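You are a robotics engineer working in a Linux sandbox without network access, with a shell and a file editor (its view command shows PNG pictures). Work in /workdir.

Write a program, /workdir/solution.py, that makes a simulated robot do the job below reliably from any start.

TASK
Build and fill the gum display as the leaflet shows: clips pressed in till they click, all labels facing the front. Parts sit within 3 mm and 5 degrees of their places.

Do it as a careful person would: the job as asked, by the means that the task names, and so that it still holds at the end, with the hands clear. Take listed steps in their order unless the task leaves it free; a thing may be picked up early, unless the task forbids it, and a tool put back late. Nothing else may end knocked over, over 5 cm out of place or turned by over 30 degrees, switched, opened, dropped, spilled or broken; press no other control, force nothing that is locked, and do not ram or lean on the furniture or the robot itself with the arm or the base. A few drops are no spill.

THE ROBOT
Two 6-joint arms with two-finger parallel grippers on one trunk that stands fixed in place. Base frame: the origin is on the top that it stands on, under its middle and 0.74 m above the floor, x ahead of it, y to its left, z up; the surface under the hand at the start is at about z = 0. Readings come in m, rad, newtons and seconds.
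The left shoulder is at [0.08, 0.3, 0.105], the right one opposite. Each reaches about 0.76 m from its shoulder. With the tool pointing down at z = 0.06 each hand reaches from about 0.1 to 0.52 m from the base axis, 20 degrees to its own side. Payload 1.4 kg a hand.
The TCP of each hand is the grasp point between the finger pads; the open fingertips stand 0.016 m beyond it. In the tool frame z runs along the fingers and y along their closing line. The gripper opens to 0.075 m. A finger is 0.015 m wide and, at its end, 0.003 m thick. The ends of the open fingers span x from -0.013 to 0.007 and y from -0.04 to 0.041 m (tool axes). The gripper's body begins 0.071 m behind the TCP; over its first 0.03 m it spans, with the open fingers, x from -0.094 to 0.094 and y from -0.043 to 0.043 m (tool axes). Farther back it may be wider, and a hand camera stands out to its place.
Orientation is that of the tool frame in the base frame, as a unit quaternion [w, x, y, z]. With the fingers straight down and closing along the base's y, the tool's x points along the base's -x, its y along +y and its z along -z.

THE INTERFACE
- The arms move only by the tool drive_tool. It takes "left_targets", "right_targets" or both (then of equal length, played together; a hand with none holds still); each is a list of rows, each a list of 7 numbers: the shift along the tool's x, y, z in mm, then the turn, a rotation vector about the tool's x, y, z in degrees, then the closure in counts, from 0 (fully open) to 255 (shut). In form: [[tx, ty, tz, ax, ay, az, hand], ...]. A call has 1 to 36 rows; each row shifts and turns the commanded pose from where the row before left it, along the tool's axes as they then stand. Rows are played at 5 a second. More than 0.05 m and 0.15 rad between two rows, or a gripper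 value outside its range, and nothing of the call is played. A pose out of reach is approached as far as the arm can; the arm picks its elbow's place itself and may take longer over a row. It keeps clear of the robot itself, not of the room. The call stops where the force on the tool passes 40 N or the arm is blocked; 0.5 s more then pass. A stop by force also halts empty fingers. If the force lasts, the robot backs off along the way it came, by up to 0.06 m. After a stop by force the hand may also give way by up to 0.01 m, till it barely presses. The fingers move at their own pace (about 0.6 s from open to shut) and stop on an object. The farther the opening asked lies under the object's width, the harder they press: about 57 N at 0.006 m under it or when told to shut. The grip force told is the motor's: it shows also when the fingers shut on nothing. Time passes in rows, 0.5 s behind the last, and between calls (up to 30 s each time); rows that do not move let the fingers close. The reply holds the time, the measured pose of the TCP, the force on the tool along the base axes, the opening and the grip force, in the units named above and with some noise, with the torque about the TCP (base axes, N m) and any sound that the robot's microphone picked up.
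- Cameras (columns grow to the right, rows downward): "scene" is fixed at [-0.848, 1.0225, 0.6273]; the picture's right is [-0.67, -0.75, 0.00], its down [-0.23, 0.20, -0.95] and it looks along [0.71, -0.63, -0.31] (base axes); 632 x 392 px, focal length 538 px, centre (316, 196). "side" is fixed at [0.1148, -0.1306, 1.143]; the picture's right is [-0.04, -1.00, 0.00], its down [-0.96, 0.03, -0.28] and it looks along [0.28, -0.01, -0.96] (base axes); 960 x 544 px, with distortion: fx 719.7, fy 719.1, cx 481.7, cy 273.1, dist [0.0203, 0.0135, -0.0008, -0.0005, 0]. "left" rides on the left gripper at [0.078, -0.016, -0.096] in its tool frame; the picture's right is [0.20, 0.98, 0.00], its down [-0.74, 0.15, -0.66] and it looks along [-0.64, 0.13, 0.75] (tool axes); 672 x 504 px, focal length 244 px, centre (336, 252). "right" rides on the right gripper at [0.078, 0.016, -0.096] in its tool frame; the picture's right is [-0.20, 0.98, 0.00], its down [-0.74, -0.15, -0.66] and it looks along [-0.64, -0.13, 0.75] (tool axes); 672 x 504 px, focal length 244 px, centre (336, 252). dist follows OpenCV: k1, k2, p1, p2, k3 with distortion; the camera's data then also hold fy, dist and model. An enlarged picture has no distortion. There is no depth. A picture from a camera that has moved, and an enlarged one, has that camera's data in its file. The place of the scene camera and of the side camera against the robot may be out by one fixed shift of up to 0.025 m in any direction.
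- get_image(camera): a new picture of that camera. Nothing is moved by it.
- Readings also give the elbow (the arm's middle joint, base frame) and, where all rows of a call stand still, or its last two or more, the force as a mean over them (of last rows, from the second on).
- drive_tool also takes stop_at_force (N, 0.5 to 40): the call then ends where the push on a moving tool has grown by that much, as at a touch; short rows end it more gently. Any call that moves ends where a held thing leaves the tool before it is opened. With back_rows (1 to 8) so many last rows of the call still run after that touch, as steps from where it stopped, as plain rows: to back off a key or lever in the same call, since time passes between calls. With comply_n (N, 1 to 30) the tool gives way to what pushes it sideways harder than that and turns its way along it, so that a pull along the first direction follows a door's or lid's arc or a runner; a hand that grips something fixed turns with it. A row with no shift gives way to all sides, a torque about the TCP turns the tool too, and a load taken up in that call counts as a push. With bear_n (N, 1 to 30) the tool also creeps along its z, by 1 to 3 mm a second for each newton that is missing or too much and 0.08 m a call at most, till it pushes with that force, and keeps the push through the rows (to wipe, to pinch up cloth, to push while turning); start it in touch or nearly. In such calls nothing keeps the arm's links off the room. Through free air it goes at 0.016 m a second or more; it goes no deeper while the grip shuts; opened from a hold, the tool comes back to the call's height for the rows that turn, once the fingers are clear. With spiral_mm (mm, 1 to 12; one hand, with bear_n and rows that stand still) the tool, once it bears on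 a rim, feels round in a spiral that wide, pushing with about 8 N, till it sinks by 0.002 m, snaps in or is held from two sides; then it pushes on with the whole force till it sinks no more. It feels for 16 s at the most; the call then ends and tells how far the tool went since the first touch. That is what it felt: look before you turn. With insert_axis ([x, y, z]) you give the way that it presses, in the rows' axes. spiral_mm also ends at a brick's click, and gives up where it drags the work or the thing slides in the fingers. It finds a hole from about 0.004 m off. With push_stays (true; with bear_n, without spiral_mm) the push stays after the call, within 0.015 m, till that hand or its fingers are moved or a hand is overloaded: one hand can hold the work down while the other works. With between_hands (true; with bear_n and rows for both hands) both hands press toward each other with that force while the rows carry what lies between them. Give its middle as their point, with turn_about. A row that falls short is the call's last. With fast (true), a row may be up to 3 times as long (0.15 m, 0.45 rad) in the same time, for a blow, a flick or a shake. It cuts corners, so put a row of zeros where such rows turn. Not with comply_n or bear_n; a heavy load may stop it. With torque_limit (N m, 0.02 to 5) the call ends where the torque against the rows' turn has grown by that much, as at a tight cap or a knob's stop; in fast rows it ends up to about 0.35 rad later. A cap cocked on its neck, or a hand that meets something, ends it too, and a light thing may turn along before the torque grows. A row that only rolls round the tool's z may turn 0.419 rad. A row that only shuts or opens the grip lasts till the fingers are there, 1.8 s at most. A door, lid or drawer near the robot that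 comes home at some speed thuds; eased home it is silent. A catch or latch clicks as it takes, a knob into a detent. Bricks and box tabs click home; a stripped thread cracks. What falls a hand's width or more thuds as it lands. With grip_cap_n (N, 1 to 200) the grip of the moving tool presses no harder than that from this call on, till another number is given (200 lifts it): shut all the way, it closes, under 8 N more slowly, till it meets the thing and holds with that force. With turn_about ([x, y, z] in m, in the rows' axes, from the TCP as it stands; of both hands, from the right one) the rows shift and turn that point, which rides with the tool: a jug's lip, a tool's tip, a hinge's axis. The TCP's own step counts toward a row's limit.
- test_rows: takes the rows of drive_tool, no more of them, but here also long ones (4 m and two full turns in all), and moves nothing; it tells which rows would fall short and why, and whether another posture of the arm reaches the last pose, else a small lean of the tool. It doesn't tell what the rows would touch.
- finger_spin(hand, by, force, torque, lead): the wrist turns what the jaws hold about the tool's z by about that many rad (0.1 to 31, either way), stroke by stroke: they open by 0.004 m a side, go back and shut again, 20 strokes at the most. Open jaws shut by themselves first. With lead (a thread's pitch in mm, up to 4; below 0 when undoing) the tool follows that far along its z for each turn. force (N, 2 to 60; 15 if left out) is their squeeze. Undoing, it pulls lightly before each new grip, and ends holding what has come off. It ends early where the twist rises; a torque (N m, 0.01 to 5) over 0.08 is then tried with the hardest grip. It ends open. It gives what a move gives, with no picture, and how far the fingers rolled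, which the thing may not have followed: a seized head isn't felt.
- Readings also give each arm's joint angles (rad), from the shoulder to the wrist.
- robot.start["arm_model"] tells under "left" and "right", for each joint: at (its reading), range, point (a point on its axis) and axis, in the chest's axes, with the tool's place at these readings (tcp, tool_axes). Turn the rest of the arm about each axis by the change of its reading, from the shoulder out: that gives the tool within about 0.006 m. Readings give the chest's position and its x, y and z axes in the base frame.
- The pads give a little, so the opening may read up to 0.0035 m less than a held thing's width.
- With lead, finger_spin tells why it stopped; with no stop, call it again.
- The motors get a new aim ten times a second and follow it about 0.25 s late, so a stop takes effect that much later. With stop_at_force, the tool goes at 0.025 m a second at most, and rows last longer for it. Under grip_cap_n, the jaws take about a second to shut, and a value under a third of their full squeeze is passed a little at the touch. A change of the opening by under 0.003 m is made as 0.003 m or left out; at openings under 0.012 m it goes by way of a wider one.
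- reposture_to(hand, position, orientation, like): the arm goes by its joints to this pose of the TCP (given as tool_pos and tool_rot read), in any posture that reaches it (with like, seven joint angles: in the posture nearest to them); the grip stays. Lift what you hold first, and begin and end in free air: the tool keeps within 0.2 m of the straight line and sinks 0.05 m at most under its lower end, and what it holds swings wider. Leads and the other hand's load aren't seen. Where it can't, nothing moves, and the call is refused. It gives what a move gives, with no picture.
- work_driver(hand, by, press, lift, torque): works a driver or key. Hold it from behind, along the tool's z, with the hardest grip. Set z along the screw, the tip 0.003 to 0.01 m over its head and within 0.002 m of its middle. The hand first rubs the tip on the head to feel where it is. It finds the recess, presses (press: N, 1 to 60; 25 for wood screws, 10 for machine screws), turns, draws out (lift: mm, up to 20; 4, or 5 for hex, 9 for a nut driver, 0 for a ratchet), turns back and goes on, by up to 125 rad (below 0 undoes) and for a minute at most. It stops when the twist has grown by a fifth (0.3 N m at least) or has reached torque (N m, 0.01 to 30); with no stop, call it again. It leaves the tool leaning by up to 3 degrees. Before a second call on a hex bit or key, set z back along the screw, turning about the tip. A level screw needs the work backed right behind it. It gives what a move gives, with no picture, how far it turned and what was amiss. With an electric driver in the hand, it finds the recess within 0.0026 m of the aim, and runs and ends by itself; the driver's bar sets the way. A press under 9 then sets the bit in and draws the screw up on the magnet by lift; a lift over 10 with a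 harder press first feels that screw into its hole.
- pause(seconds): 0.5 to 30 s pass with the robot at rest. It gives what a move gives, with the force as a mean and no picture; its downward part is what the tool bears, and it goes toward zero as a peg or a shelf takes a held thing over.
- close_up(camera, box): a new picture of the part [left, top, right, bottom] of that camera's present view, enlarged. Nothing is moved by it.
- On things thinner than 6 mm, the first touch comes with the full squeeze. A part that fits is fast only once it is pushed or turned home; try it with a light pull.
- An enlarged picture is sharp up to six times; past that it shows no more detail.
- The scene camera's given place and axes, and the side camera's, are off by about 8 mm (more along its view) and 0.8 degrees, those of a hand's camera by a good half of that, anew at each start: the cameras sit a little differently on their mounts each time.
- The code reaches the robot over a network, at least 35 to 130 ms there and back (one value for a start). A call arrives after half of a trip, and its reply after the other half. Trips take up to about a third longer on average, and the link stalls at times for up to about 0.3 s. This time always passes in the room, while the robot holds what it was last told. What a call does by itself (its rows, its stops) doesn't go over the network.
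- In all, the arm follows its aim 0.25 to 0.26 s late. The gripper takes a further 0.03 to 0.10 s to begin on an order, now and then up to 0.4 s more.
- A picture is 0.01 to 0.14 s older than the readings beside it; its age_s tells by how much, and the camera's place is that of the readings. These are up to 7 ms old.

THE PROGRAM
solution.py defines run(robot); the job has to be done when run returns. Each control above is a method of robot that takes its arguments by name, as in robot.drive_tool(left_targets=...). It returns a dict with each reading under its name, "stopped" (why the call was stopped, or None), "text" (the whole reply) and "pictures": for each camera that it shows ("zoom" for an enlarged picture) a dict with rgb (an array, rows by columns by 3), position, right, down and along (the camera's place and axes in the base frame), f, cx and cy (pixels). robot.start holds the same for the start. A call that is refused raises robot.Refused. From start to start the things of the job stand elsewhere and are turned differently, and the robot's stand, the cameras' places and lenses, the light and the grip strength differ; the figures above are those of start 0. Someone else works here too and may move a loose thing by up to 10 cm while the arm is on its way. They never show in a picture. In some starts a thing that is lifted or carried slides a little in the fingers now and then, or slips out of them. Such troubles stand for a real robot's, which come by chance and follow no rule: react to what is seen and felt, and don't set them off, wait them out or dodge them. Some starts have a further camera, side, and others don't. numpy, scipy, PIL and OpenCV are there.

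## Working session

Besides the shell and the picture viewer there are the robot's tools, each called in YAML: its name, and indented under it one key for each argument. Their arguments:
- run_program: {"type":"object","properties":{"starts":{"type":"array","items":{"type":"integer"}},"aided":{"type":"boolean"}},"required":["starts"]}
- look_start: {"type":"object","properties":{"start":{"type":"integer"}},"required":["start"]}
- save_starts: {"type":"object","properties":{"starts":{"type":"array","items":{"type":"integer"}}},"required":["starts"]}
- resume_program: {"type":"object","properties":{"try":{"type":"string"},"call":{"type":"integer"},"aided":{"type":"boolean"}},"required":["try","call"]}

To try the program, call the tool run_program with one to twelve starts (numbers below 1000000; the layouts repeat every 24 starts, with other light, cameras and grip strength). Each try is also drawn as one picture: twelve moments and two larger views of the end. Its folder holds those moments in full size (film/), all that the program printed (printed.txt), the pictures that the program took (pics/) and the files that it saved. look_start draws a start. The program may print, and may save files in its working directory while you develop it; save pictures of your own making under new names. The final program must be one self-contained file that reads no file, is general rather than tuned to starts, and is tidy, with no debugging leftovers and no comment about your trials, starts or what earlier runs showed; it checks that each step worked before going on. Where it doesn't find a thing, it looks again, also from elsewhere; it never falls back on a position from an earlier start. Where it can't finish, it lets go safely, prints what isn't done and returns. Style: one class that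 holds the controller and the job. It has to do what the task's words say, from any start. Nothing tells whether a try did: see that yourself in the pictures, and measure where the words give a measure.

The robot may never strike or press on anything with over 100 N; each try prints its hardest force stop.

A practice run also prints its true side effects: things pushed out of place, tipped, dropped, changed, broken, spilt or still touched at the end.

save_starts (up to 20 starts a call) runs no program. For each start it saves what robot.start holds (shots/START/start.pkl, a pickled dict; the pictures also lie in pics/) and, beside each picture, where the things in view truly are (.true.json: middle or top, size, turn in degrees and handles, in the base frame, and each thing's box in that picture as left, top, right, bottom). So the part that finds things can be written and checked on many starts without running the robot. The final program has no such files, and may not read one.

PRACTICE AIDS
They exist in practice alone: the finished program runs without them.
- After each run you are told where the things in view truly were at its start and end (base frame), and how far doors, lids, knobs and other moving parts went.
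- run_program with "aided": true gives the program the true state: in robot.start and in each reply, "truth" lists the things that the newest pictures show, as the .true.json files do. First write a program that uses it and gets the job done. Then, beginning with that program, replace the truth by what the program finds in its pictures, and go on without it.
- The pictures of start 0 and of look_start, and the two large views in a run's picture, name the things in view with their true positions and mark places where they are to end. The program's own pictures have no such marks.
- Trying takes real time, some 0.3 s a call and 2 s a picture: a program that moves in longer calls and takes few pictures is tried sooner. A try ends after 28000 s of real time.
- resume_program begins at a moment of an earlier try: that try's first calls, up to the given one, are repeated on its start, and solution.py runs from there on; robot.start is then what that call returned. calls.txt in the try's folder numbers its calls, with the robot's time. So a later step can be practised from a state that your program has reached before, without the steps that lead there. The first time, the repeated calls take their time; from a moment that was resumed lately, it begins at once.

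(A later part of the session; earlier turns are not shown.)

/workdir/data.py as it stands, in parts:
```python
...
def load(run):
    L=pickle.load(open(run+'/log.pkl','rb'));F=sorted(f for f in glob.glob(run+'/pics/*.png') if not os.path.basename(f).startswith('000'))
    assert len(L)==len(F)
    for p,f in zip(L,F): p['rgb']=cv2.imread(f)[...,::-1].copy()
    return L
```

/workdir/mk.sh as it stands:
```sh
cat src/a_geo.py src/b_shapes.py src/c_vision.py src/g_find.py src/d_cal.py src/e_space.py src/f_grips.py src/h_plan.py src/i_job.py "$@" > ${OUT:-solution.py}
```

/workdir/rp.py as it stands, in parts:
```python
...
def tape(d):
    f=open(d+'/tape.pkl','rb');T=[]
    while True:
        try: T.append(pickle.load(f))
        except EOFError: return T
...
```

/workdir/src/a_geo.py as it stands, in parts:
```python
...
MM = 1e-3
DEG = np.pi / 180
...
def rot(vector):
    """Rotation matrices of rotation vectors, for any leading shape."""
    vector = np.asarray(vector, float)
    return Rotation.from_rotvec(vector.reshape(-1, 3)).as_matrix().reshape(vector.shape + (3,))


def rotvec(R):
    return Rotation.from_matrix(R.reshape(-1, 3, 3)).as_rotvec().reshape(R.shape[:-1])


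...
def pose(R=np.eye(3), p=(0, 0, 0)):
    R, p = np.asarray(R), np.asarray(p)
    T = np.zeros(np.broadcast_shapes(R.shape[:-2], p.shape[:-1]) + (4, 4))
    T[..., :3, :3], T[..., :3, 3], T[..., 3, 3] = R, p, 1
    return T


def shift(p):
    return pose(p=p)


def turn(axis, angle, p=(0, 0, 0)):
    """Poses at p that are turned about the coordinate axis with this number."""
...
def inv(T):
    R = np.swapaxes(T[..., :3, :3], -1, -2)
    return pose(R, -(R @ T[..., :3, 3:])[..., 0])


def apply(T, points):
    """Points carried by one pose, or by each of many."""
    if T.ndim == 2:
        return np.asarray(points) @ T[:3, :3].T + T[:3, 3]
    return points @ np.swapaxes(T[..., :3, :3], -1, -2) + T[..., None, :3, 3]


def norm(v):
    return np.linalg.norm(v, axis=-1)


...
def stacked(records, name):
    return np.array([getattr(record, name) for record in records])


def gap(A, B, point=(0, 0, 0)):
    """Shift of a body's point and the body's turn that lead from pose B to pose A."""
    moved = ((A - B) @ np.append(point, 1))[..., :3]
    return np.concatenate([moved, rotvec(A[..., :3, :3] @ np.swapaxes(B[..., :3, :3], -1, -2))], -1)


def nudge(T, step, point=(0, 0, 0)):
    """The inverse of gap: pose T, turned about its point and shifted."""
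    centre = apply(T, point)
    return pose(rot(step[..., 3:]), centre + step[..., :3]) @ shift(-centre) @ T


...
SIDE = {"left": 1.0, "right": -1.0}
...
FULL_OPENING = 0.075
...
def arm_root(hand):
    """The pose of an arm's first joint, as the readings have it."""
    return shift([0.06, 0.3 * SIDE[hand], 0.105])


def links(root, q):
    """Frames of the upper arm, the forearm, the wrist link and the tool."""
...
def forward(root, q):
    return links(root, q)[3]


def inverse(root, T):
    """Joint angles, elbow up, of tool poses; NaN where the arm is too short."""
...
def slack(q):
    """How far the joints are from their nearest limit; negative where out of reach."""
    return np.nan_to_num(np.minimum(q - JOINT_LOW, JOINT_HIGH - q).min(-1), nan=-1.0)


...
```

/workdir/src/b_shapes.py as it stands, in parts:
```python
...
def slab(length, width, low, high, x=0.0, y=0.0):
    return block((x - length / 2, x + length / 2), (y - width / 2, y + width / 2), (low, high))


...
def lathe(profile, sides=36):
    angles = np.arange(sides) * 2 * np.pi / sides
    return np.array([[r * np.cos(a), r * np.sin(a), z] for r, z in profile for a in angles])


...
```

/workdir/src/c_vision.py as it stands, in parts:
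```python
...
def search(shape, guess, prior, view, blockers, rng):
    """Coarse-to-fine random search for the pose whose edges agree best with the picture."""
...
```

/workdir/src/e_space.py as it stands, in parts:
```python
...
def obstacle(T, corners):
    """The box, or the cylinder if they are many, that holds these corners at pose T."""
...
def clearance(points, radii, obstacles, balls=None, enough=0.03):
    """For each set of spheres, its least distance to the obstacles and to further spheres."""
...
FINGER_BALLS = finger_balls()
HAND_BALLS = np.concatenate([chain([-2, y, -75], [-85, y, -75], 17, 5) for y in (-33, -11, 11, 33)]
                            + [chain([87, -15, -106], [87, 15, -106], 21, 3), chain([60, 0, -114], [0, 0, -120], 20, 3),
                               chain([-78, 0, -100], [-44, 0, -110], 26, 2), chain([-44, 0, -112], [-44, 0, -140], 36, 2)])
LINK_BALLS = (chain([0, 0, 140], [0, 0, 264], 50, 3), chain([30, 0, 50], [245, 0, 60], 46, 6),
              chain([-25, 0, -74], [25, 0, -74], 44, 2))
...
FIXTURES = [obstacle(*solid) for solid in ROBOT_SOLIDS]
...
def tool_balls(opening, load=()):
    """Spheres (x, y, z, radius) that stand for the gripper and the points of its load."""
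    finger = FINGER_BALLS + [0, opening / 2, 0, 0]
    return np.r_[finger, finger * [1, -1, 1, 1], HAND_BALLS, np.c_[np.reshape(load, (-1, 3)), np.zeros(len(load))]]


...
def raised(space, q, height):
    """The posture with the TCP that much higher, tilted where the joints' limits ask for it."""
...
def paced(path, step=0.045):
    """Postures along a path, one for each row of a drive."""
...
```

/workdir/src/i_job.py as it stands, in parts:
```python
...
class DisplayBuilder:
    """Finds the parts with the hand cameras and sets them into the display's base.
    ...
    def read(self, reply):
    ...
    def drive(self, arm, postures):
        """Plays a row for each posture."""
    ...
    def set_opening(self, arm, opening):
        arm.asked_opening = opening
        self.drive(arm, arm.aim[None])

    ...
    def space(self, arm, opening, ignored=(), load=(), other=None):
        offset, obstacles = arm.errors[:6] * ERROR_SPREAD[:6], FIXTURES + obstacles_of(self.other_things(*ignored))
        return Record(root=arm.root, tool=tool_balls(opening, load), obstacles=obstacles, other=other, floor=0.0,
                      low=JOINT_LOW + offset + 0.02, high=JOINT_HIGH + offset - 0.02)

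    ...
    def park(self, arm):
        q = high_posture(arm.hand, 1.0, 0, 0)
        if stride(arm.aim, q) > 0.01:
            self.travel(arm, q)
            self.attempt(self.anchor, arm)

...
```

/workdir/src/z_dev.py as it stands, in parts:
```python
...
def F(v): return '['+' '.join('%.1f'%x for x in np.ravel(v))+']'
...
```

```bash
cd /workdir && for s in 27 34 36 38; do grep -m1 stock runs/026_start$s/log.txt | grep -o 'sign([^)]*)'; done; grep -A3 'def on_table' old/src_ctx7/i_job.py; cat src/f_grips.py; cat src/h_plan.py
```

```text
sign(285,-539,4 y171 t0)
sign(409,-550,4 y-174 t0)
sign(334,-622,3 y179 t0)
sign(327,-561,4 y178 t0)
    def on_table(self, thing):
        return centre_of(thing)[2] < 0.07 and not self.over_base(thing)

    def nearer_arm(self, thing):
# ---------------------------------------------------------------- the kinds of things, and ways to hold them

def pinches(close, inward, tips, tilts, width, cost, seats=False, depth=0.0):
    """Tool poses in a part's frame that close along one axis and reach inward to the given points (mm)."""
    grips = []
    for tip, tilt, across in product(tips, tilts, (close, -close)):
        along = rot(close * tilt * DEG) @ inward
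        corner = 0 if depth else 5.85 * abs(np.sin(tilt * DEG))
        T = pose(np.c_[np.cross(across, along), across, along], (tip - corner * inward) * MM)
        grips.append(Record(pose=T @ shift([0.85 * MM, 0, depth * MM - FINGER_TIP]), width=width * MM,
                            cost=cost + 0.5 * (tilt / 45) ** 2, seats=seats))
    return grips


def fan(limit, step=15):
    return np.arange(-limit, limit + 1, step)


def strip_grips(places, end):
    """By the blade, to seat a divider or the rail; by the flange of its foot, to lift one that lies."""
    grips = pinches(Y, -Z, [(0, 0, 10.5)], fan(50, 10), 2.6, 0, True)
    grips += pinches(Y, -Z, [(x, 0, 10.5) for x in (-12, 12)], fan(50, 10), 2.6, 0.2, True)
    grips += pinches(Y, -Z, [(x, 0, 10.5) for x in (-end, end)], fan(60, 20), 2.6, 0.3)
    for side in (1, -1):
        grips += pinches(Z, -side * Y, [(x, side * 2, 2.4) for x in places], fan(45), FOOT_HEIGHT, 0.5)
    return grips


def ticket_grips():
    grips = pinches(Y, -Z, [(0, 0.9, 9)], fan(50, 10), 3.4, 0, True)
    grips += pinches(Y, -Z, [(x, 0.9, 14) for x in (-8, 8)], fan(50, 10), 3.4, 0.2, True)
    for side in (1, -1):
        grips += pinches(X, -side * Y, [(0, -3 * side, 4)], fan(45), 48, 0.3)
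        grips += pinches(Z, -side * Y, [(x, 0.9 + side * 2.4, 2.4) for x in (-12, 12)], fan(45), FOOT_HEIGHT, 1.0)
        grips += pinches(Y, side * X, [(0, 0.9, 20)], fan(30), 3.4, 0.5)
    return grips


def pusher_grips():
    grips = pinches(Y, -Z, [(0, -10.8, 27)], fan(30, 10), 2.4, 0, True)
    grips += pinches(Y, -Z, [(0, -10.8, 38)], fan(60, 10), 2.4, 0.3, True, 10)
    for side in (1, -1):
        grips += pinches(X, -side * Y, [(0, -6 * side, 3)], fan(45), 30, 0.3)
        grips += pinches(Y, side * X, [(6 * side, -10.8, 42)], fan(30), 2.4, 0.5)
    return grips


def pot_grips():
    """By the lid, best so that the camera sees the labels' side edges; by the body, to lift one that has fallen."""
    grips, closes = [], radial(np.arange(0, 180, 15) * DEG)
    for close in closes:
        grips += pinches(close, -Z, [(0, 0, 67)], fan(90), 45, 2.5 * close[0] ** 30, True, 7)
    for close in closes[::2]:
        grips += pinches(close, -Z, [(0, 0, 28)], range(60, 301, 30), 46, 1.0, False, 7)
    return grips


def sign_grips():
    grips = pinches(Y, -Z, [(x, 0, 143) for x in (-25, 0, 25)], fan(60), 3.8, 0, True, 10)
    for side in (1, -1):
        grips += pinches(Y, unit(side * X - Z), [(-70 * side, 0, 140)], fan(45), 3.8, 1.0, True, 10)
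        grips += pinches(X, side * Y, [(x, 2 * side, 108) for x in POST_X], fan(45), 10, 1.0)
    return grips


def fitting(grips, shape):
    """The grips in which only the pads touch a shape, each with the way back that frees the fingers from it."""
    part, backs = [obstacle(np.eye(4), solid) for solid in shape.solids], np.arange(0, 0.09, 0.004)
    for grip in grips:
        shut, held = tool_balls(0), placed(grip.pose, tool_balls(grip.width + 2 * MM))
        free = clearance(apply(grip.pose @ shift(-np.outer(backs, Z)), shut[:, :3]), shut[:, 3], part)
        back = backs[free < 0.002].max(initial=0) + 0.022
        if back < 0.072 and clearance(held[:, :3], held[:, 3], part) > 0:
            grip.back, grip.pattern = shift(-back * Z), grip
            yield grip


def skewed(thing, rng, count=12000):
    """Random grips that meet a part askew, as their tool poses, costs and the usual grips they are near."""
    kind, tip = thing.kind, FINGER_TIP * Z
    tools = thing.pose @ stacked(kind.grips, "pose")
    number = rng.choice(np.flatnonzero(tools[:, 2, 2] < max(-0.2, tools[:, 2, 2].min() + 0.1)), count)
    tools, widths = tools[number], stacked(kind.grips, "width")[number]
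    yaw, lean, tilt = (rng.triangular(-1, 0, 1, (count, 3)) * ((12, 12, 10) if kind.is_pot else (40, 40, 12))).T * DEG
    close = tools[:, :3, 1]
    rise = ((widths + GRIP_PLAY) / 2 * abs(lean) - 0.004).clip(0) * (not kind.is_pot) + 0.006 * abs(tilt)
    turns = np.outer(yaw, Z) + lean[:, None] * unit(np.cross(Z, close)) + tilt[:, None] * close
    tools = pose(rot(turns), apply(tools, tip[None])[:, 0] + np.outer(rise, Z)) @ pose(tools[:, :3, :3]) @ shift(-tip)
    costs = stacked(kind.grips, "cost")[number] + (2 + 60 * widths) * np.hypot(yaw, 1.5 * lean)
    return tools, costs, [kind.grips[k] for k in number]


def aligned(tool, grip, kind):
    """The tool's pose in a part's frame once the closing fingers have brought the part into line."""
    close, tip = (grip if kind.is_pot else grip.pattern).pose[:3, 1], FINGER_TIP * Z
    close = unit(close * [1, 1, not kind.is_pot])
    swing = unit(np.cross(tool[:3, 1], close)) * np.arccos(min(tool[:3, 1] @ close, 1))
    return nudge(tool, np.r_[close * dot(gap(grip.pattern.pose, tool, tip)[:3], close), swing], tip)


def make_kind(name, shape, colour, grips=(), rests=None, twin=False, step=7.5):
    """A kind of thing; a twin looks and serves the same when it is turned by half a turn."""
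    stances, poses = [], []
    for rest in rests or rest_poses(shape):
        upright = rest[2, 2] > 0.99
        if upright or not twin or rest[2, 1] > 0.5:
            stances += [rest] * int(apply(rest, shape.corners)[:, 2].max() < 0.08)
            poses += list(turn(2, np.arange(0, 180 if twin and upright else 360, step) * DEG) @ rest)
    points = shape.edges[::len(shape.edges) // 90 + 1, :3]
    grips = list(fitting(grips, shape))
    return Record(name=name, shape=shape, colour=colour, grips=grips, stances=np.array(stances), rests=np.array(poses),
                  twins=turn(2, np.pi * np.arange(1 + twin)), points=points, stations=None,
                  is_pot=name.endswith("pot"), lift=(0.058 if name == "sign" else 0.035) * Z,
                  sole=shape.corners[shape.corners[:, 2] < 0.1 * MM])


def make_kinds():
    def fixture(name, shape, colour):
        return make_kind(name, shape, colour, rests=[shift(-shape.centre * [1, 1, 0])], twin=True)

    leaflet, pot, ticket = leaflet_shape(), pot_shape(), ticket_shape()
    lying = turn(0, np.pi / 2, [0, pot.centre[2], POT_RADIUS * MM])
    flat = [turn(0, side * np.pi / 2, [0, side * 0.085, 0.005]) for side in (1, -1)]
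    kinds = [make_kind("leaflet", leaflet, "white", rests=[turn(2, np.pi) @ shift(-leaflet.centre * Y)], twin=True),
             fixture("carton", make_shape([slab(190, 130, 0, 100)], step=8), "brown"),
             fixture("holder", make_shape([slab(170, 34, 0, 34)], step=5), "brown"),
             fixture("base", base_shape(), "grey"),
             make_kind("divider", divider_shape(), "white", strip_grips((-45, -25, 0, 25, 45), 40), twin=True),
             make_kind("rail", rail_shape(), "teal", strip_grips((-60, -30, 0, 30, 60), 50), twin=True),
             make_kind("pusher", pusher_shape(), "black", pusher_grips(), step=15),
             make_kind("sign", sign_shape(), "pale teal", sign_grips(), [np.eye(4), *flat])]
    for flavour in LANE_X:
        kinds += [make_kind(flavour + " ticket", ticket, flavour, ticket_grips(), step=15),
                  make_kind(flavour + " pot", pot, flavour, pot_grips(), [np.eye(4), lying], True, 15)]
    return {kind.name: kind for kind in kinds}


def make_places(kinds):
    """Where each part goes on the base, row by row in the leaflet's order, and how deep it sinks into its hole."""
    def place(name, x, y, z=BASE_TOP - POCKET_DEPTH, depth=POCKET_DEPTH, yaw=0.0):
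        return Record(kind=kinds[name], pose=turn(2, yaw, np.array([x, y, z]) * MM), depth=depth * MM,
                      clips=z < BASE_TOP, row=y, thing=None, tries=0)

    places = [place("divider", x, DIVIDER_Y, yaw=np.pi / 2) for x in DIVIDER_X]
    places += [place("pusher", x, PUSHER_Y) for x in LANE_X.values()]
    places += [place("rail", 0, RAIL_Y)]
    places += [place(flavour + " ticket", x, TICKET_Y) for flavour, x in LANE_X.items()]
    places += [place(flavour + " pot", x, y, BASE_TOP, 0) for y in POT_Y for flavour, x in LANE_X.items()]
    return places + [place("sign", 0, SOCKET_Y, BASE_TOP, SOCKET_TOP - BASE_TOP)]


def centre_of(thing):
    return apply(thing.pose, thing.kind.shape.centre)


def corners_of(thing):
    return apply(thing.pose, thing.kind.shape.corners)


# ---------------------------------------------------------------- choosing grips

ENTRY = np.array([0, -0.008, 0.045])
PRESS_FORCES = (14, 20, 25, 29, 32, 33)
HANDOVER_COST = 2.0
SET_DOWN_COST = 3.0
FAILURE_COST = 0.7


def reach_costs(arm, *tools):
    """Costs that grow as the arm nears its limits in any of the given tool poses; infinite beyond them."""
    least = np.ones(tools[0].shape[:-2])
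    for T in tools:
        left = least > 0.03
        least[left] = np.minimum(least[left], slack(inverse(arm.root, T[left]) - arm.errors[:6] * ERROR_SPREAD[:6]))
    return np.where(least > 0.03, 0.06 / least.clip(0.03), np.inf)


def make_stations(kind, arms, rng):
    """Poses on the table and in the air at which a part can change grips, with what each grip costs there.

    The columns are the grips of the left hand, then those of the right hand.
    """
    count = len(kind.grips)
    balls = np.array([placed(grip.pose, tool_balls(grip.width + GRIP_PLAY)) for grip in kind.grips])
    stance = rng.integers(1 if kind.is_pot else len(kind.stances), size=2500)
    table = turn(2, rng.uniform(0, 2 * np.pi, 2500), rng.uniform([0.12, -0.45, 0], [0.5, 0.45, 0], (2500, 3)))
    table = table @ kind.stances[stance]
    air = pose(any_turns(rng, 4000), rng.uniform([0.2, -0.12, 0.09], [0.42, 0.12, 0.22], (4000, 3)))
    air = air @ shift(-kind.shape.centre)
    table_costs, air_costs = (np.full((len(poses), 2 * count), np.inf, np.float32) for poses in (table, air))
    for k, (arm, (grip, hand)) in enumerate(product(arms, zip(kind.grips, balls))):
        usable = ((apply(kind.stances, hand[:, :3])[..., 2] - hand[:, 3]).min(1) > 0.001)[stance]
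        if kind.name != "sign":
            tools = table[usable] @ grip.pose
            table_costs[usable, k] = reach_costs(arm, tools, shift(kind.lift) @ tools, tools @ grip.back)
        if not kind.is_pot:
            tools = air @ grip.pose
            air_costs[:, k] = reach_costs(arm, tools, tools @ grip.back @ shift(-0.015 * Z))
            air_costs[:, k] += 2 * tools[:, 2, 3] + 2 * (tools[:, 2, 2] + 0.5).clip(0)

    ways = stacked(kind.grips, "pose")[:, :3, 2]
    pairs = np.full((2 * count, 2 * count), np.inf, np.float32)
    for k, left in enumerate(air_costs.T[:count]):
        both = (left[left < 9, None] + air_costs[left < 9, count:]).min(0, initial=np.inf)
        apart = np.flatnonzero((both < 9) & (ways @ ways[k] < 0.5))
        if len(apart):
            free = clearance(balls[apart, :, :3], balls[apart, :, 3], [], balls[k], 0.02)
            pairs[k, count + apart] = pairs[count + apart, k] = both[apart] + crowding(free - 0.003) + HANDOVER_COST
    return Record(table=table, table_costs=table_costs, air=air, air_costs=air_costs, pair_costs=pairs)


def crowding(free):
    return np.where(free > 0.001, 0.008 / free.clip(0.001), np.inf)


def cheapest_chain(start, finish, holding, table, pairs):
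    """The cheapest way from a first grip to a last, as (grip, table station or None) steps, and its cost."""
    to_go, choices = finish + holding, []
    for _ in range(3):
        resting, passing = table + to_go, pairs + to_go
        putting = table + resting.min(1)[:, None] + SET_DOWN_COST
        options = np.array([finish, passing.min(1), putting.min(0)])
        choices.append((options.argmin(0), passing.argmin(1), putting.argmin(0), resting.argmin(1)))
        to_go = options.min(0) + holding
    grip, steps = np.argmin(start + to_go), []
    for option, taker, station, picker in choices[::-1]:
        if option[grip] == 0:
            break
        steps.append((grip, station[grip] if option[grip] == 2 else None))
        grip = picker[station[grip]] if option[grip] == 2 else taker[grip]
    return steps + [(grip, None)], np.min(start + to_go)
```

```bash
cd /workdir && cat ed.py | head -30; cat > kb.py <<'EOF'
# collect all "would meet" rows of runs
exec(open('rp.py').read())
import re
def qof(r,h): return (np.delete(r[h+'_joint angles'],2)-[0,0,0,0,np.pi/2,0])*np.where([1,0,0,0,1,1],-SIDE[h],1)
for d in sorted(glob.glob('runs/02[46]_*')):
    T=tape(d)
    for n,(name,k,r) in enumerate(T):
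        t=r.get('text','')
        if "robot's body" in t:
            h='left' if 'left_targets' in k else 'right';q=qof(r,h);root=arm_root(h);fr=links(root,q);op=r[h+'_opening']
            tb=tool_balls(op);nf=len(tb)-len(HAND_BALLS)
            out=[]
            for Tm,b in zip([*fr,fr[3]],[*LINK_BALLS,tb[:nf],HAND_BALLS]):
                P=apply(Tm,b[:,:3]);out.append([clearance(P,b[:,3],[f],enough=.2)*1e3 for f in FIXTURES])
            out=np.array(out)[2:,[0,1,4,5] if h=='right' else [0,1,2,3]]
            print(d[5:],n,h[0],re.search(r'short by [\d.]+',t)[0][9:],'q',F(q),'tcp',F((fr[3][:3,3]-root[:3,3]*[1,1,0])*1e3),'op%.0f'%(op*1e3),'wr',out[0].round(),'fi',out[1].round(),'ha',out[2].round())
EOF
python kb.py
```

```text
def sub(f,*pairs):
    s=open('/workdir/src/'+f+'.py').read()
    for a,b in zip(pairs[::2],pairs[1::2]):
        assert s.count(a)==1,(f,s.count(a),a)
        s=s.replace(a,b)
    open('/workdir/src/'+f+'.py','w').write(s)
def setdef(f,new,after=None):
    """replace (or insert after another) a def by name"""
    import re
    s=open('/workdir/src/'+f+'.py').read();new=new.strip('\n')+'\n'
    ind,name=re.match(r'( *)def (\w+)',new).groups()
    def span(name):
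        m=re.search(r'^'+ind+r'def '+name+r'\(.*\n(?:(?:\n)*'+ind+r' +\S.*\n)+',s,re.M);return m and m.span()
    if after: a=b=span(after)[1];new=('\n' if ind else '\n\n')+new
    else: a,b=span(name)
    open('/workdir/src/'+f+'.py','w').write(s[:a]+new+s[b:])
def deldef(f,name,ind=''):
    import re
    s=open('/workdir/src/'+f+'.py').read()
    s,n=re.subn(r'^'+ind+r'def '+name+r'\(.*\n(?:(?:\n)*'+ind+r' +\S.*\n)+\n*','',s,flags=re.M);assert n==1
    open('/workdir/src/'+f+'.py','w').write(s)
024_start13 562 r 0.008 q [-0.4 -0.5 2.5 0.7 0.2 -0.2] tcp [170.2 -119.4 60.1] op23 wr [200. 200. 174.  82.] fi [200. 200. 131. 120.] ha [200. 200.  78.  12.]
024_start9 107 r 0.007 q [0.8 -0.5 2.5 0.9 -0.1 -0.6] tcp [112.6 100.5 34.3] op2 wr [200. 200. 145.  59.] fi [193. 164.  69.  72.] ha [177. 149.  78.   9.]
024_start9 108 r 0.005 q [0.8 -0.5 2.5 0.9 -0.1 -0.6] tcp [112.6 100.5 34.3] op2 wr [200. 200. 145.  59.] fi [193. 164.  69.  72.] ha [177. 149.  78.   9.]
024_start9 109 r 0.005 q [0.8 -0.5 2.5 0.9 -0.1 -0.6] tcp [112.6 100.5 34.3] op2 wr [200. 200. 145.  59.] fi [193. 164.  69.  72.] ha [177. 149.  78.   9.]
024_start9 110 r 0.007 q [0.8 -0.5 2.5 0.9 -0.1 -0.6] tcp [112.6 100.5 34.3] op2 wr [200. 200. 145.  59.] fi [193. 164.  69.  72.] ha [177. 149.  78.   9.]
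024_start9 111 r 0.005 q [0.8 -0.5 2.5 0.9 -0.1 -0.6] tcp [112.6 100.5 34.3] op2 wr [200. 200. 145.  59.] fi [193. 164.  69.  72.] ha [177. 149.  78.   9.]
024_start9 112 r 0.005 q [0.8 -0.5 2.5 0.9 -0.1 -0.6] tcp [112.4 100.5 34.5] op2 wr [200. 200. 146.  60.] fi [192. 164.  69.  72.] ha [177. 149.  78.   9.]
024_start9 175 r 0.006 q [0.7 -0.5 2.5 0.9 -0.1 -0.6] tcp [112.4 100.0 33.5] op2 wr [200. 200. 144.  56.] fi [193. 164.  69.  71.] ha [178. 150.  77.   9.]
024_start9 176 r 0.006 q [0.7 -0.5 2.5 0.9 -0.1 -0.6] tcp [112.4 100.0 33.5] op2 wr [200. 200. 144.  56.] fi [193. 164.  69.  71.] ha [178. 150.  77.   9.]
024_start9 177 r 0.004 q [0.7 -0.5 2.5 0.9 -0.1 -0.6] tcp [112.4 100.0 33.5] op2 wr [200. 200. 144.  56.] fi [193. 164.  69.  71.] ha [178. 150.  77.   9.]
024_start9 178 r 0.007 q [0.7 -0.5 2.5 0.9 -0.1 -0.6] tcp [112.4 100.0 33.5] op2 wr [200. 200. 144.  56.] fi [193. 164.  69.  71.] ha [178. 150.  77.   9.]
024_start9 179 r 0.005 q [0.7 -0.5 2.5 0.9 -0.1 -0.6] tcp [112.4 100.0 33.5] op2 wr [200. 200. 144.  56.] fi [193. 164.  69.  71.] ha [178. 150.  77.   9.]
024_start9 180 r 0.003 q [0.7 -0.5 2.5 0.9 -0.2 -0.7] tcp [112.4 100.1 33.4] op2 wr [200. 200. 144.  55.] fi [193. 164.  69.  70.] ha [178. 151.  77.   9.]
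024_start9 576 r 0.005 q [0.8 -0.5 2.5 0.9 -0.1 -0.6] tcp [112.6 101.2 34.4] op2 wr [200. 200. 145.  60.] fi [192. 163.  69.  73.] ha [177. 149.  78.   9.]
024_start9 577 r 0.005 q [0.8 -0.5 2.5 0.9 -0.1 -0.6] tcp [112.6 101.2 34.4] op2 wr [200. 200. 145.  60.] fi [192. 163.  69.  73.] ha [177. 149.  78.   9.]
024_start9 578 r 0.004 q [0.8 -0.5 2.5 0.9 -0.1 -0.6] tcp [112.6 101.2 34.4] op2 wr [200. 200. 145.  60.] fi [192. 163.  69.  73.] ha [177. 149.  78.   9.]
024_start9 579 r 0.007 q [0.8 -0.5 2.5 0.9 -0.1 -0.6] tcp [112.6 101.2 34.4] op2 wr [200. 200. 145.  60.] fi [192. 163.  69.  73.] ha [177. 149.  78.   9.]
024_start9 580 r 0.005 q [0.8 -0.5 2.5 0.9 -0.1 -0.6] tcp [112.6 101.2 34.4] op2 wr [200. 200. 145.  60.] fi [192. 163.  69.  73.] ha [177. 149.  78.   9.]
024_start9 581 r 0.003 q [0.8 -0.5 2.5 0.9 -0.1 -0.6] tcp [113.0 101.4 34.7] op2 wr [200. 200. 146.  61.] fi [193. 164.  69.  73.] ha [178. 150.  79.  10.]
024_start9 803 r 0.004 q [0.8 -0.4 2.5 0.9 -0.1 -0.6] tcp [113.7 111.9 36.1] op2 wr [200. 200. 148.  70.] fi [188. 159.  71.  82.] ha [173. 145.  81.  12.]
026_start24 916 r 0.009 q [1.7 0.0 2.2 0.9 0.5 -1.6] tcp [89.9 286.1 76.6] op56 wr [  9.  79. 179. 154.] fi [ 31.   2. 127. 165.] ha [ 19.   5. 137. 168.]
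026_start34 899 r 0.013 q [0.2 -0.6 2.4 1.3 -0.0 -0.4] tcp [94.2 6.0 89.4] op63 wr [200. 200. 200.  86.] fi [200. 200.  62.  19.] ha [200. 200. 131.  24.]
026_start34 911 r 0.014 q [0.2 -0.6 2.4 1.3 -0.0 -0.4] tcp [95.1 5.2 89.2] op63 wr [200. 200. 200.  86.] fi [200. 200.  62.  19.] ha [200. 200. 131.  24.]
026_start34 923 r 0.004 q [0.5 -0.3 2.3 1.4 0.1 -0.4] tcp [95.5 9.1 91.5] op63 wr [200. 200. 197.  97.] fi [200. 200.  61.  17.] ha [200. 200. 130.  33.]
026_start34 979 r 0.005 q [-0.5 -0.4 2.3 1.4 -0.1 0.6] tcp [102.7 -2.6 93.7] op63 wr [200. 200. 196.  95.] fi [200. 200.  65.  14.] ha [200. 200. 127.  30.]
026_start34 991 r 0.004 q [-0.5 -0.4 2.3 1.4 -0.1 0.6] tcp [103.0 -1.5 91.8] op63 wr [200. 200. 195.  93.] fi [200. 200.  64.  14.] ha [200. 200. 126.  29.]
026_start34 1003 r 0.013 q [-0.6 -0.4 2.3 1.4 -0.2 0.7] tcp [103.5 -4.6 101.9] op63 wr [200. 200. 200.  98.] fi [200. 200.  72.  12.] ha [200. 200. 129.  33.]
026_start34 1059 r 0.006 q [0.5 -0.3 2.3 1.4 0.1 -0.4] tcp [95.9 9.8 93.3] op64 wr [200. 200. 199.  98.] fi [200. 200.  63.  17.] ha [200. 200. 132.  34.]
026_start34 1071 r 0.013 q [0.2 -0.6 2.4 1.3 -0.0 -0.4] tcp [94.6 4.3 89.6] op64 wr [200. 200. 200.  86.] fi [200. 200.  62.  20.] ha [200. 200. 131.  25.]
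026_start34 1083 r 0.01 q [0.5 -0.3 2.3 1.4 0.1 -0.4] tcp [94.8 7.5 84.5] op64 wr [200. 200. 191.  91.] fi [200. 200.  55.  17.] ha [200. 200. 124.  29.]
026_start38 611 r 0.005 q [0.9 -0.5 2.4 1.2 0.8 -0.1] tcp [167.3 6.0 129.3] op66 wr [200. 200. 182.  85.] fi [200. 200. 120.  62.] ha [200. 200. 135.  30.]
026_start46 714 r 0.009 q [0.2 0.2 2.3 1.2 0.1 -0.1] tcp [102.0 1.0 29.3] op66 wr [200. 200. 166. 110.] fi [200. 200.  39.  32.] ha [200. 200.  96.  19.]
026_start46 726 r 0.009 q [0.2 0.2 2.3 1.2 0.1 -0.1] tcp [102.1 0.9 29.6] op66 wr [200. 200. 166. 109.] fi [200. 200.  39.  32.] ha [200. 200.  96.  19.]
026_start46 738 r 0.009 q [0.2 0.2 2.3 1.2 0.1 -0.1] tcp [101.6 2.4 31.5] op66 wr [200. 200. 167. 110.] fi [200. 200.  39.  32.] ha [200. 200.  97.  20.]
026_start46 750 r 0.009 q [0.2 0.2 2.3 1.2 0.1 -0.1] tcp [102.6 0.5 28.7] op66 wr [200. 200. 166. 110.] fi [200. 200.  40.  32.] ha [200. 200.  96.  19.]
026_start46 762 r 0.008 q [0.2 0.2 2.3 1.2 0.1 -0.1] tcp [102.7 0.6 28.8] op66 wr [200. 200. 166. 110.] fi [200. 200.  40.  33.] ha [200. 200.  96.  18.]
026_start46 774 r 0.009 q [0.2 0.2 2.3 1.2 0.1 -0.1] tcp [102.5 1.5 31.0] op66 wr [200. 200. 167. 110.] fi [200. 200.  40.  33.] ha [200. 200.  97.  20.]
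026_start46 786 r 0.01 q [0.2 0.2 2.3 1.2 0.1 -0.1] tcp [102.1 0.6 30.0] op66 wr [200. 200. 167. 110.] fi [200. 200.  39.  32.] ha [200. 200.  97.  19.]
026_start46 798 r 0.009 q [0.2 0.2 2.3 1.2 0.1 -0.1] tcp [101.6 1.0 29.0] op66 wr [200. 200. 166. 109.] fi [200. 200.  39.  32.] ha [200. 200.  95.  18.]
026_start46 810 r 0.01 q [0.2 0.2 2.3 1.2 0.1 -0.1] tcp [102.1 1.7 30.1] op66 wr [200. 200. 166. 110.] fi [200. 200.  39.  32.] ha [200. 200.  96.  19.]
```

```bash
cd /workdir && cat > kb.py <<'EOF'
# collect all commanded poses near the body of runs: passed and refused
exec(open('rp.py').read())
import re
OK=[];BAD=[]
for d in sorted(glob.glob('runs/02[46]_*')):
    T=tape(d);C={}
    for n,(name,k,r) in enumerate(T):
        t=r.get('text','')
        if 'refused' in r: continue
        if name=='reposture_to': C[k['hand']]=pose(Rotation.from_quat(np.roll(k['orientation'],-1)).as_matrix(),k['position'])
        if name!='drive_tool': continue
        h='left' if 'left_targets' in k else 'right'
        if h not in C: continue
        m=re.search(r"row (\d+): the arm would meet the robot's body; short by ([\d.]+) m and ([\d.]+)",t);R=k[h+'_targets']
        if not m and (r['stopped'] or 'out of reach' in t): del C[h];continue
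        for i,row in enumerate(R):
            P=C[h];C[h]=P@pose(rot(np.array(row[3:6])*DEG),np.array(row[:3])*MM)
            if m and i==int(m[1])-1:
                g=gap(C[h],P);BAD.append((d[5:],n,h,nudge(P,g*max(0,1-float(m[2])/norm(g[:3]))),C[h],r[h+'_opening']));del C[h];break
            if norm((C[h]-arm_root(h))[:2,3])<.22 or norm(C[h][:2,3])<.2: OK.append((h,C[h],r[h+'_opening']))
O=pickle.load(open('runs/025_start9/probe.pkl','rb'))
for j,(k,Q,t,o) in enumerate(O):
    m=re.search(r"row (\d+)[^r]*?: the arm would meet the robot's body; short by ([\d.]+) m and ([\d.]+)",t);m0=re.search(r'row (\d+)',t)
    if k=='body' and m and m[1]==m0[1] and int(m[1])>10:
        i=int(m[1])-1;P,C=forward(arm_root('right'),Q[i-1:i+1]);g=gap(C,P);BAD.append(('probe',j,'right',nudge(P,g*max(0,1-float(m[2])/norm(g[:3]))),C,.004));OK.append(('right',P,.004))
print(O[3][2][:400])
pickle.dump((OK,BAD),open('kb.pkl','wb'))
def cl(h,T,op):
    tb=tool_balls(op);nf=len(tb)-len(HAND_BALLS);out=[]
    for b in (tb[:nf],HAND_BALLS):
        P=apply(T,b[:,:3]);c=np.array([clearance(P[:,None],b[:,3:],[f],enough=.2) for f in FIXTURES]);f,i=np.unravel_index(c.argmin(),c.shape)
        out.append('%.0f f%d %s at %s'%(c.min()*1e3,f,(b[i]*1e3).round().astype(int),((P[i]-arm_root(h)[:3,3]*[1,1,0])*1e3).round().astype(int)))
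    return ' | '.join(out)
print(len(OK),len(BAD))
for b in BAD[:60]: print(b[0],b[1],'op%.0f'%(b[5]*1e3),cl(b[2],b[3],b[5]))
EOF
python kb.py
```

```text
right hand would fall short: row 27, 28, 29, 30, 31, 32, 33, 34, 35 (row 27: the arm would meet the robot's body; short by 0.007 m and 0.0 rad; no clear posture reaches the last pose from here)
10576 339
024_start13 562 op23 117 f5 [ -2  27 -53  12] at [163 -75  97] | 9 f5 [  87   15 -106   21] at [ 63 -49 116]
024_start9 107 op2 61 f4 [ 4  4 -5  3] at [101  90  32] | 5 f5 [  87   15 -106   21] at [ 75  -7 116]
024_start9 175 op2 64 f4 [  3   6 -20   5] at [101  91  49] | 6 f5 [  87   15 -106   21] at [ 77  -7 115]
024_start9 576 op2 60 f4 [ 4  4 -5  3] at [100  90  31] | 4 f5 [  87   15 -106   21] at [ 75  -7 116]
024_start9 803 op2 54 f4 [  3   6 -20   5] at [94 97 40] | 3 f5 [  87   15 -106   21] at [ 74   2 113]
026_start24 916 op56 3 f1 [-83 -43 -53  12] at [-16 314  88] | 9 f1 [-85 -33 -75  17] at [-26 301 106]
026_start34 899 op63 17 f5 [ -2  47 -53  12] at [ 67  41 141] | 21 f5 [ -2  33 -75  17] at [ 75  30 163]
026_start34 911 op63 19 f5 [ -2  47 -53  12] at [ 68  42 141] | 23 f5 [ -2  33 -75  17] at [ 77  31 163]
026_start34 923 op63 17 f5 [ 4 33 14  2] at [65 23 78] | 32 f5 [ -2  33 -75  17] at [ 82  45 163]
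026_start34 979 op63 14 f5 [ -2 -47 -53  12] at [ 67 -34 144] | 30 f5 [ -2 -33 -75  17] at [ 83 -34 165]
026_start34 991 op63 14 f5 [ -2 -47 -53  12] at [ 67 -33 143] | 29 f5 [ -2 -33 -75  17] at [ 83 -33 164]
026_start34 1003 op63 12 f5 [ -1 -43 -41   9] at [ 66 -27 140] | 31 f5 [ -2 -33 -75  17] at [ 79 -34 172]
026_start34 1059 op64 17 f5 [ 4 33 14  2] at [65 22 80] | 33 f5 [ -2  33 -75  17] at [ 82  45 165]
026_start34 1071 op64 20 f5 [ -2  47 -53  12] at [ 69  43 141] | 24 f5 [ -2  33 -75  17] at [ 78  31 163]
026_start34 1083 op64 17 f5 [ 4 33 14  2] at [65 22 71] | 30 f5 [ -2  33 -75  17] at [ 83  45 156]
026_start38 611 op66 63 f5 [ -2  48 -53  12] at [113  52 133] | 32 f5 [  87   15 -106   21] at [ 44  -7 193]
026_start46 714 op66 30 f5 [ 4 34 14  2] at [77 27 17] | 17 f5 [  87   15 -106   21] at [ 79   9 163]
026_start46 726 op66 31 f5 [ 4 34 14  2] at [78 27 18] | 18 f5 [  87   15 -106   21] at [ 80   9 164]
026_start46 738 op66 31 f5 [ 4 34 14  2] at [78 27 17] | 17 f5 [  87   15 -106   21] at [ 79  10 163]
026_start46 750 op66 30 f5 [ 4 34 14  2] at [77 26 17] | 17 f5 [  87   15 -106   21] at [ 79   9 164]
026_start46 762 op66 31 f5 [ 4 34 14  2] at [78 27 17] | 17 f5 [  87   15 -106   21] at [ 79  10 164]
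026_start46 774 op66 31 f5 [ 4 34 14  2] at [78 28 17] | 17 f5 [  87   15 -106   21] at [ 79  11 164]
026_start46 786 op66 31 f5 [ 4 34 14  2] at [78 27 17] | 17 f5 [  87   15 -106   21] at [ 79   9 164]
026_start46 798 op66 31 f5 [ 4 34 14  2] at [78 27 18] | 17 f5 [  87   15 -106   21] at [ 80   9 164]
026_start46 810 op66 31 f5 [ 4 34 14  2] at [78 27 18] | 18 f5 [  87   15 -106   21] at [ 80  10 164]
probe 0 op4 99 f5 [ -2  17 -53  12] at [159  27  47] | 5 f5 [  87   15 -106   21] at [ 72 -26  66]
probe 1 op4 2 f4 [ 4  4 14  2] at [ 42 103  22] | -5 f5 [  87  -15 -106   21] at [ 23  44 156]
probe 2 op4 71 f5 [ 4  4 14  2] at [112 -51  -2] | 9 f5 [  87   15 -106   21] at [ 61 -52 136]
probe 3 op4 27 f5 [-22 -17 -53  12] at [ 32 -83 101] | 10 f5 [-23 -33 -75  17] at [ 21 -74 124]
probe 5 op4 27 f5 [ -2 -17 -53  12] at [ 88 -13  88] | 11 f5 [ -2 -33 -75  17] at [ 74 -25 108]
probe 6 op4 9 f4 [ 4 -4 14  2] at [  26 -113   13] | 34 f5 [ -2 -33 -75  17] at [  11 -101  105]
probe 7 op4 17 f5 [ -2 -17 -53  12] at [ 76  19 118] | 2 f5 [ -2 -33 -75  17] at [ 69   6 140]
probe 8 op4 13 f4 [-7 -4 14  2] at [ 40 -86  36] | 16 f5 [ -2 -33 -75  17] at [ 45 -70 129]
probe 9 op4 35 f4 [ 4 -4 14  2] at [ 57 -77  54] | 36 f5 [  87    0 -106   21] at [ 32 -54 196]
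probe 10 op4 76 f5 [ -2  17 -53  12] at [126 -57  89] | 2 f5 [  87   15 -106   21] at [ 40 -60 147]
probe 11 op4 107 f4 [  3  -7 -20   5] at [ 125 -145   78] | 7 f5 [  87   15 -106   21] at [ 55 -55 125]
probe 12 op4 5 f4 [-7 -4 14  2] at [ 26 108  25] | 32 f5 [ -2 -33 -75  17] at [ 35  92 117]
probe 13 op4 9 f4 [-7 -4 14  2] at [ 42 105  31] | 43 f5 [ -2  33 -75  17] at [ 34 104 127]
probe 14 op4 28 f4 [ 4  4 14  2] at [ 48 111  48] | 3 f5 [  87   15 -106   21] at [ 59  18 161]
probe 15 op4 71 f4 [  3   7 -20   5] at [111 106  39] | 6 f5 [  87   15 -106   21] at [ 62  46 132]
probe 16 op4 74 f4 [ -1  14 -41   9] at [  82 -163   57] | 13 f5 [  87   15 -106   21] at [ 16 -82  89]
probe 17 op4 25 f4 [ 4 -4 14  2] at [ 37 109  47] | 50 f1 [-85 -33 -75  17] at [  3 219 106]
probe 18 op4 27 f4 [ -1 -14 -41   9] at [ -6 130  45] | 30 f5 [  87  -15 -106   21] at [-73  70 107]
probe 19 op4 84 f4 [ -1  14 -41   9] at [121 121  59] | 8 f5 [  87   15 -106   21] at [ 67  43 112]
probe 20 op4 89 f5 [ -2  17 -53  12] at [138  63  92] | 8 f5 [  87   15 -106   21] at [ 76 -20  83]
probe 21 op4 19 f4 [  3  -7 -20   5] at [  50 -121   28] | -26 f5 [  87  -15 -106   21] at [ 38 -23  98]
probe 23 op4 18 f4 [-62  14 -41   9] at [ 51 102  45] | 11 f5 [-23  33 -75  17] at [61 49 58]
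probe 24 op4 22 f5 [ -2  17 -53  12] at [84  9 63] | 2 f5 [ -2  33 -75  17] at [69  8 86]
probe 26 op4 32 f4 [ -2 -17 -53  12] at [ 62 -77  59] | -18 f5 [  87  -15 -106   21] at [47 24 72]
probe 27 op4 19 f5 [-43 -17 -53  12] at [ 75 -29  74] | 7 f5 [-23 -33 -75  17] at [ 73  -9 101]
probe 28 op4 44 f4 [ 4  4 14  2] at [ 81 115  30] | 3 f5 [  87    0 -106   21] at [ 42  53 157]
probe 29 op4 54 f4 [ 4  4 14  2] at [  16 -140   63] | 13 f5 [  87   15 -106   21] at [ 32 -46 173]
probe 30 op4 3 f4 [ -2 -17 -53  12] at [  49 -111   15] | -9 f4 [ -2 -33 -75  17] at [  25 -109   27]
probe 31 op4 42 f5 [-43  17 -53  12] at [75 71 83] | 13 f5 [ -44    0 -112   36] at [ 67  72 144]
probe 32 op4 13 f5 [ -2 -17 -53  12] at [74  0 83] | -23 f5 [  87  -15 -106   21] at [ -3  48 132]
probe 33 op4 82 f4 [ -2 -17 -53  12] at [ 125 -129   43] | 9 f5 [  87   15 -106   21] at [ 52 -61  85]
probe 34 op4 10 f4 [ 4  4 14  2] at [48 77 26] | -9 f5 [  87  -15 -106   21] at [-39  48 142]
probe 35 op4 7 f5 [ -2  17 -53  12] at [ 64  26 128] | -6 f5 [ -2  33 -75  17] at [ 49  22 150]
probe 36 op4 12 f4 [-31  14 -41   9] at [ 55 112  29] | 22 f4 [-23  33 -75  17] at [36 97 61]
probe 37 op4 19 f5 [ 4 -4 14  2] at [68 16 63] | 16 f5 [ -2 -33 -75  17] at [ 80 -17 150]
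```

View /workdir/start0/pics/000_scene.png

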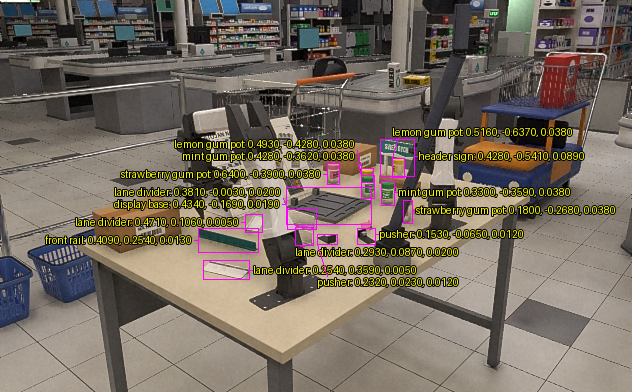

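```bash
cd /workdir && cat > kb2.py <<'EOF'
exec(open('rp.py').read())
OK,BAD=pickle.load(open('kb.pkl','rb'))
def pts(h,T,op,full):
    b=tool_balls(FULL_OPENING if full else op);P=apply(T,b[:,:3])-arm_root(h)[:3,3]*[1,1,0];return np.c_[P,b[:,3]]
real=np.array([b[0]!='probe' for b in BAD])
for full in (0,1):
  A=np.array([pts(*o,full) for o in OK[::3]+OK[-320:]]);B=np.array([pts(b[2],b[4],b[5],full) for b in BAD]);res=[]
  def cl(P,R,H,M):
    return np.minimum(clearance(P[...,:3],P[...,3],[obstacle(np.eye(4),lathe([(R,0),(R,H)])*MM)],enough=.1),clearance(P[...,:3],P[...,3],[obstacle(np.eye(4),slab(76,204,0,22)*MM)],enough=.1))-M*MM
  for R,H,M in product((40,45,50,55),(140,150,160,170),(8,14,20)):
    a,b=cl(A,R,H,M),cl(B,R,H,M);res.append((np.sum(a.clip(max=0)**2)*1e6+np.sum(b.clip(0)**2)*4e6,R,H,M,(a<0).sum(),(b>0).sum(),(b[real]>0).sum(),a.min()*1e3,b.max()*1e3))
  print(full);print(np.array(sorted(res)[:6]))
EOF
python kb2.py
```

```text
0
[[178724.37     40.      150.       14.      248.       79.       18.      -43.37     86.  ]
 [179843.4      40.      160.       14.      267.       71.       16.      -43.37     86.  ]
 [183319.16     40.      140.       14.      218.       90.       21.      -38.04     86.  ]
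 [184017.48     40.      170.       14.      286.       65.       15.      -43.37     86.  ]
 [188635.06     40.      140.       20.      392.       32.        7.      -44.04     80.  ]
 [193044.64     45.      140.       14.      324.       47.       12.      -39.04     86.  ]]
1
[[200877.7      40.      160.        8.      286.       95.       22.      -37.37     92.  ]
 [201247.44     40.      170.        8.      297.       90.       21.      -37.37     92.  ]
 [204940.48     40.      150.        8.      261.      102.       25.      -37.37     92.  ]
 [213132.09     45.      160.        8.      325.       64.       18.      -42.37     92.  ]
 [215060.7      45.      150.        8.      311.       71.       21.      -42.04     92.  ]
 [216066.53     45.      170.        8.      341.       57.       17.      -42.37     92.  ]]
```

```bash
cd /workdir && cat > kb2.py <<'EOF'
exec(open('rp.py').read())
from scipy.optimize import least_squares
OK,BAD=pickle.load(open('kb.pkl','rb'))
O=pickle.load(open('runs/025_start9/probe.pkl','rb'))
BAD=[b for b in BAD if b[0]!='026_start24'];real=np.array([b[0]!='probe' for b in BAD])
OK=[o for o in OK if o[0]=='right'];OK=OK[:-314:4]+OK[-314:]
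R0=shift(-arm_root('right')[:3,3]*[1,1,0])
TA,oa=R0@np.array([o[1] for o in OK]),np.array([o[2] for o in OK]);TB,ob=R0@np.array([b[4] for b in BAD]),np.array([b[5] for b in BAD])
keep=(norm(TB[:,:2,3]-[-.07,.3])>.22);TB,ob,real=TB[keep],ob[keep],real[keep]
keep=(norm(TA[:,:2,3])<.2);TA,oa=TA[keep],oa[keep]
def cl(T,op,x,full):
    R,H,M,cx,cy,cz,cr,sx,sy,ox,MF=x
    obs=[obstacle(shift(ox*MM*X),lathe([(R,0),(R,H)])*MM),obstacle(np.eye(4),slab(sx,sy,0,22)*MM)]
    f=FINGER_BALLS[None,:,:3]+(op*(1-full)+full*.075)[:,None,None]/2*Y;f=np.concatenate([f,f*[1,-1,1]],1)
    hb=np.r_[HAND_BALLS[:20],HAND_BALLS[23:]]
    return np.min([clearance(apply(T,f),np.tile(FINGER_BALLS[:,3],2),obs,enough=.1)-MF*MM,clearance(apply(T,hb[:,:3]),hb[:,3],obs,enough=.1)-M*MM,clearance(apply(T,np.array([[cx,cy,cz]])*MM),cr*MM,obs,enough=.1)],0)*1e3
x0=np.array([50,140,8,87,15,-106,30,76,204,0,8.])
for full in (0,1):
    f=lambda x:np.r_[cl(TA,oa,x,full).clip(max=0),2*cl(TB,ob,x,full).clip(0),(x-x0)*.1]
    x=least_squares(f,x0,loss='soft_l1',f_scale=3,max_nfev=25).x;a,b=cl(TA,oa,x,full),cl(TB,ob,x,full)
    print(full,x,np.percentile(a,[0,1,3,10]),np.percentile(b,[50,90,97,100]),b[real])
EOF
python kb2.py
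```

```text
0 [ 11.49 119.83  40.16  91.59  19.76 -94.37  59.46   0.   127.16   1.63  50.13] [-25.46 -11.2   -6.6   -1.49] [-4.46  2.14  5.75 14.87] [ 3.63 -4.51 -2.92 -4.48 -5.95 -4.46 -5.1   3.45  1.71  1.51 -3.33  2.85 -5.91  2.18  9.04 -0.9   0.38 -0.35 -1.01  0.33 -0.5  -1.23 -0.27 -0.07]
1 [  58.2   183.52  -12.4    97.13   17.15 -106.33   11.58  185.18  257.85   -5.    -12.71] [-23.84 -14.88 -11.27  -2.9 ] [-2.63  4.09 12.45 34.55] [  1.07   0.6    1.93   0.68   0.12 -15.33 -15.7   19.43  17.76  17.53  11.36  19.7  -15.12   6.53  -2.96   0.62   0.25   0.68   0.42   0.37   0.49   0.12   0.27   0.23]
```

```bash
cd /workdir && cat > src/x5.py <<'EOF'


def run(robot):
    import pickle,re,time
    D=DisplayBuilder(robot);rng=np.random.default_rng(1)
    for arm in D.arms.values():
        D.drive(arm, paced([arm.q, raised(D.space(arm, 0), arm.q, 0.07), np.r_[arm.q[0], -0.1, 1.5, 1.4, 0, arm.q[5]]]))
    for arm in D.arms.values(): D.park(arm)
    def test(arm,Q,c):
        T=forward(arm_root(arm.hand),np.r_[[arm.aim],Q]);steps=inv(T[:-1])@T[1:]
        rows=np.c_[steps[:,:3,3]/MM,rotvec(steps[:,:3,:3])/DEG,np.full(len(steps),c)]
        try: r=robot.test_rows(**{arm.hand+'_targets':rows.tolist()});return r
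        except robot.Refused as e: return {'text':'REF '+str(e)}
    arm=D.arms['right'];out=[]
    k=D.kinds['mint pot'];P=turn(2,161*DEG,[.156,-.296,0]);Q=inverse(arm.root,P@stacked(k.grips,'pose'));I=np.flatnonzero(slack(Q)>.03)
    I=I[::len(I)//45+1]
    for op in (.075,.004):
        D.set_opening(arm,op)
        for i in I:
            out.append((op,i,Q[i],[test(arm,Q[i][None],40),test(arm,Q[i][None],240),test(arm,np.linspace(arm.aim,Q[i],9)[1:],40)]))
    pickle.dump(out,open('probe.pkl','wb'))
EOF
sh mk.sh src/x5.py
```

```text
(no output)
```

run_program:
  starts: [34]
  aided: true

```text
start 34: the program ran to its end; ended at 29 s after 248 calls; force stops 0; side effects: none; picture: runs/027_start34/film.png
truly, at the start (base frame, m): display base middle [0.328, -0.134, 0.019], turned 5.0 degrees; mint gum pot middle [0.442, -0.316, 0.038], turned 3.0 degrees; mint gum pot middle [0.354, -0.3, 0.038], turned -27.0 degrees; strawberry gum pot middle [0.156, -0.296, 0.038], turned 162.0 degrees; strawberry gum pot middle [0.52, -0.341, 0.038], turned -57.0 degrees; lemon gum pot middle [0.257, -0.488, 0.038], turned -58.0 degrees; lemon gum pot middle [0.565, -0.556, 0.038], turned 79.0 degrees; header sign middle [0.408, -0.55, 0.089], turned -175.0 degrees; lane divider middle [0.318, 0.046, 0.005], turned 50.0 degrees; lane divider middle [0.508, 0.222, 0.005], turned 73.0 degrees; lane divider middle [0.284, 0.171, 0.02], turned -82.0 degrees; lane divider middle [0.192, 0.065, 0.005], turned 157.0 degrees; front rail middle [0.269, 0.322, 0.005], turned 25.0 degrees; pusher middle [0.487, 0.112, 0.012], turned -152.0 degrees; mint price ticket middle [0.507, -0.42, 0.004], turned -57.0 degrees; pusher middle [0.494, -0.136,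 0.012], turned -101.0 degrees
truly, at the end (base frame, m): display base middle [0.328, -0.134, 0.019], turned 5.0 degrees; mint gum pot middle [0.442, -0.316, 0.038], turned 3.0 degrees; mint gum pot middle [0.354, -0.3, 0.038], turned -27.0 degrees; strawberry gum pot middle [0.156, -0.296, 0.038], turned 162.0 degrees; strawberry gum pot middle [0.52, -0.341, 0.038], turned -57.0 degrees; lemon gum pot middle [0.257, -0.488, 0.038], turned -58.0 degrees; lemon gum pot middle [0.565, -0.556, 0.038], turned 79.0 degrees; header sign middle [0.408, -0.55, 0.089], turned -175.0 degrees; lane divider middle [0.318, 0.046, 0.005], turned 50.0 degrees; lane divider middle [0.508, 0.222, 0.005], turned 73.0 degrees; lane divider middle [0.284, 0.171, 0.02], turned -82.0 degrees; lane divider middle [0.192, 0.065, 0.005], turned 157.0 degrees; front rail middle [0.269, 0.322, 0.005], turned 25.0 degrees; pusher middle [0.487, 0.112, 0.012], turned -152.0 degrees; mint price ticket middle [0.507, -0.42, 0.004], turned -57.0 degrees; pusher middle [0.494, -0.136, 0.012], turned -101.0 degrees
```

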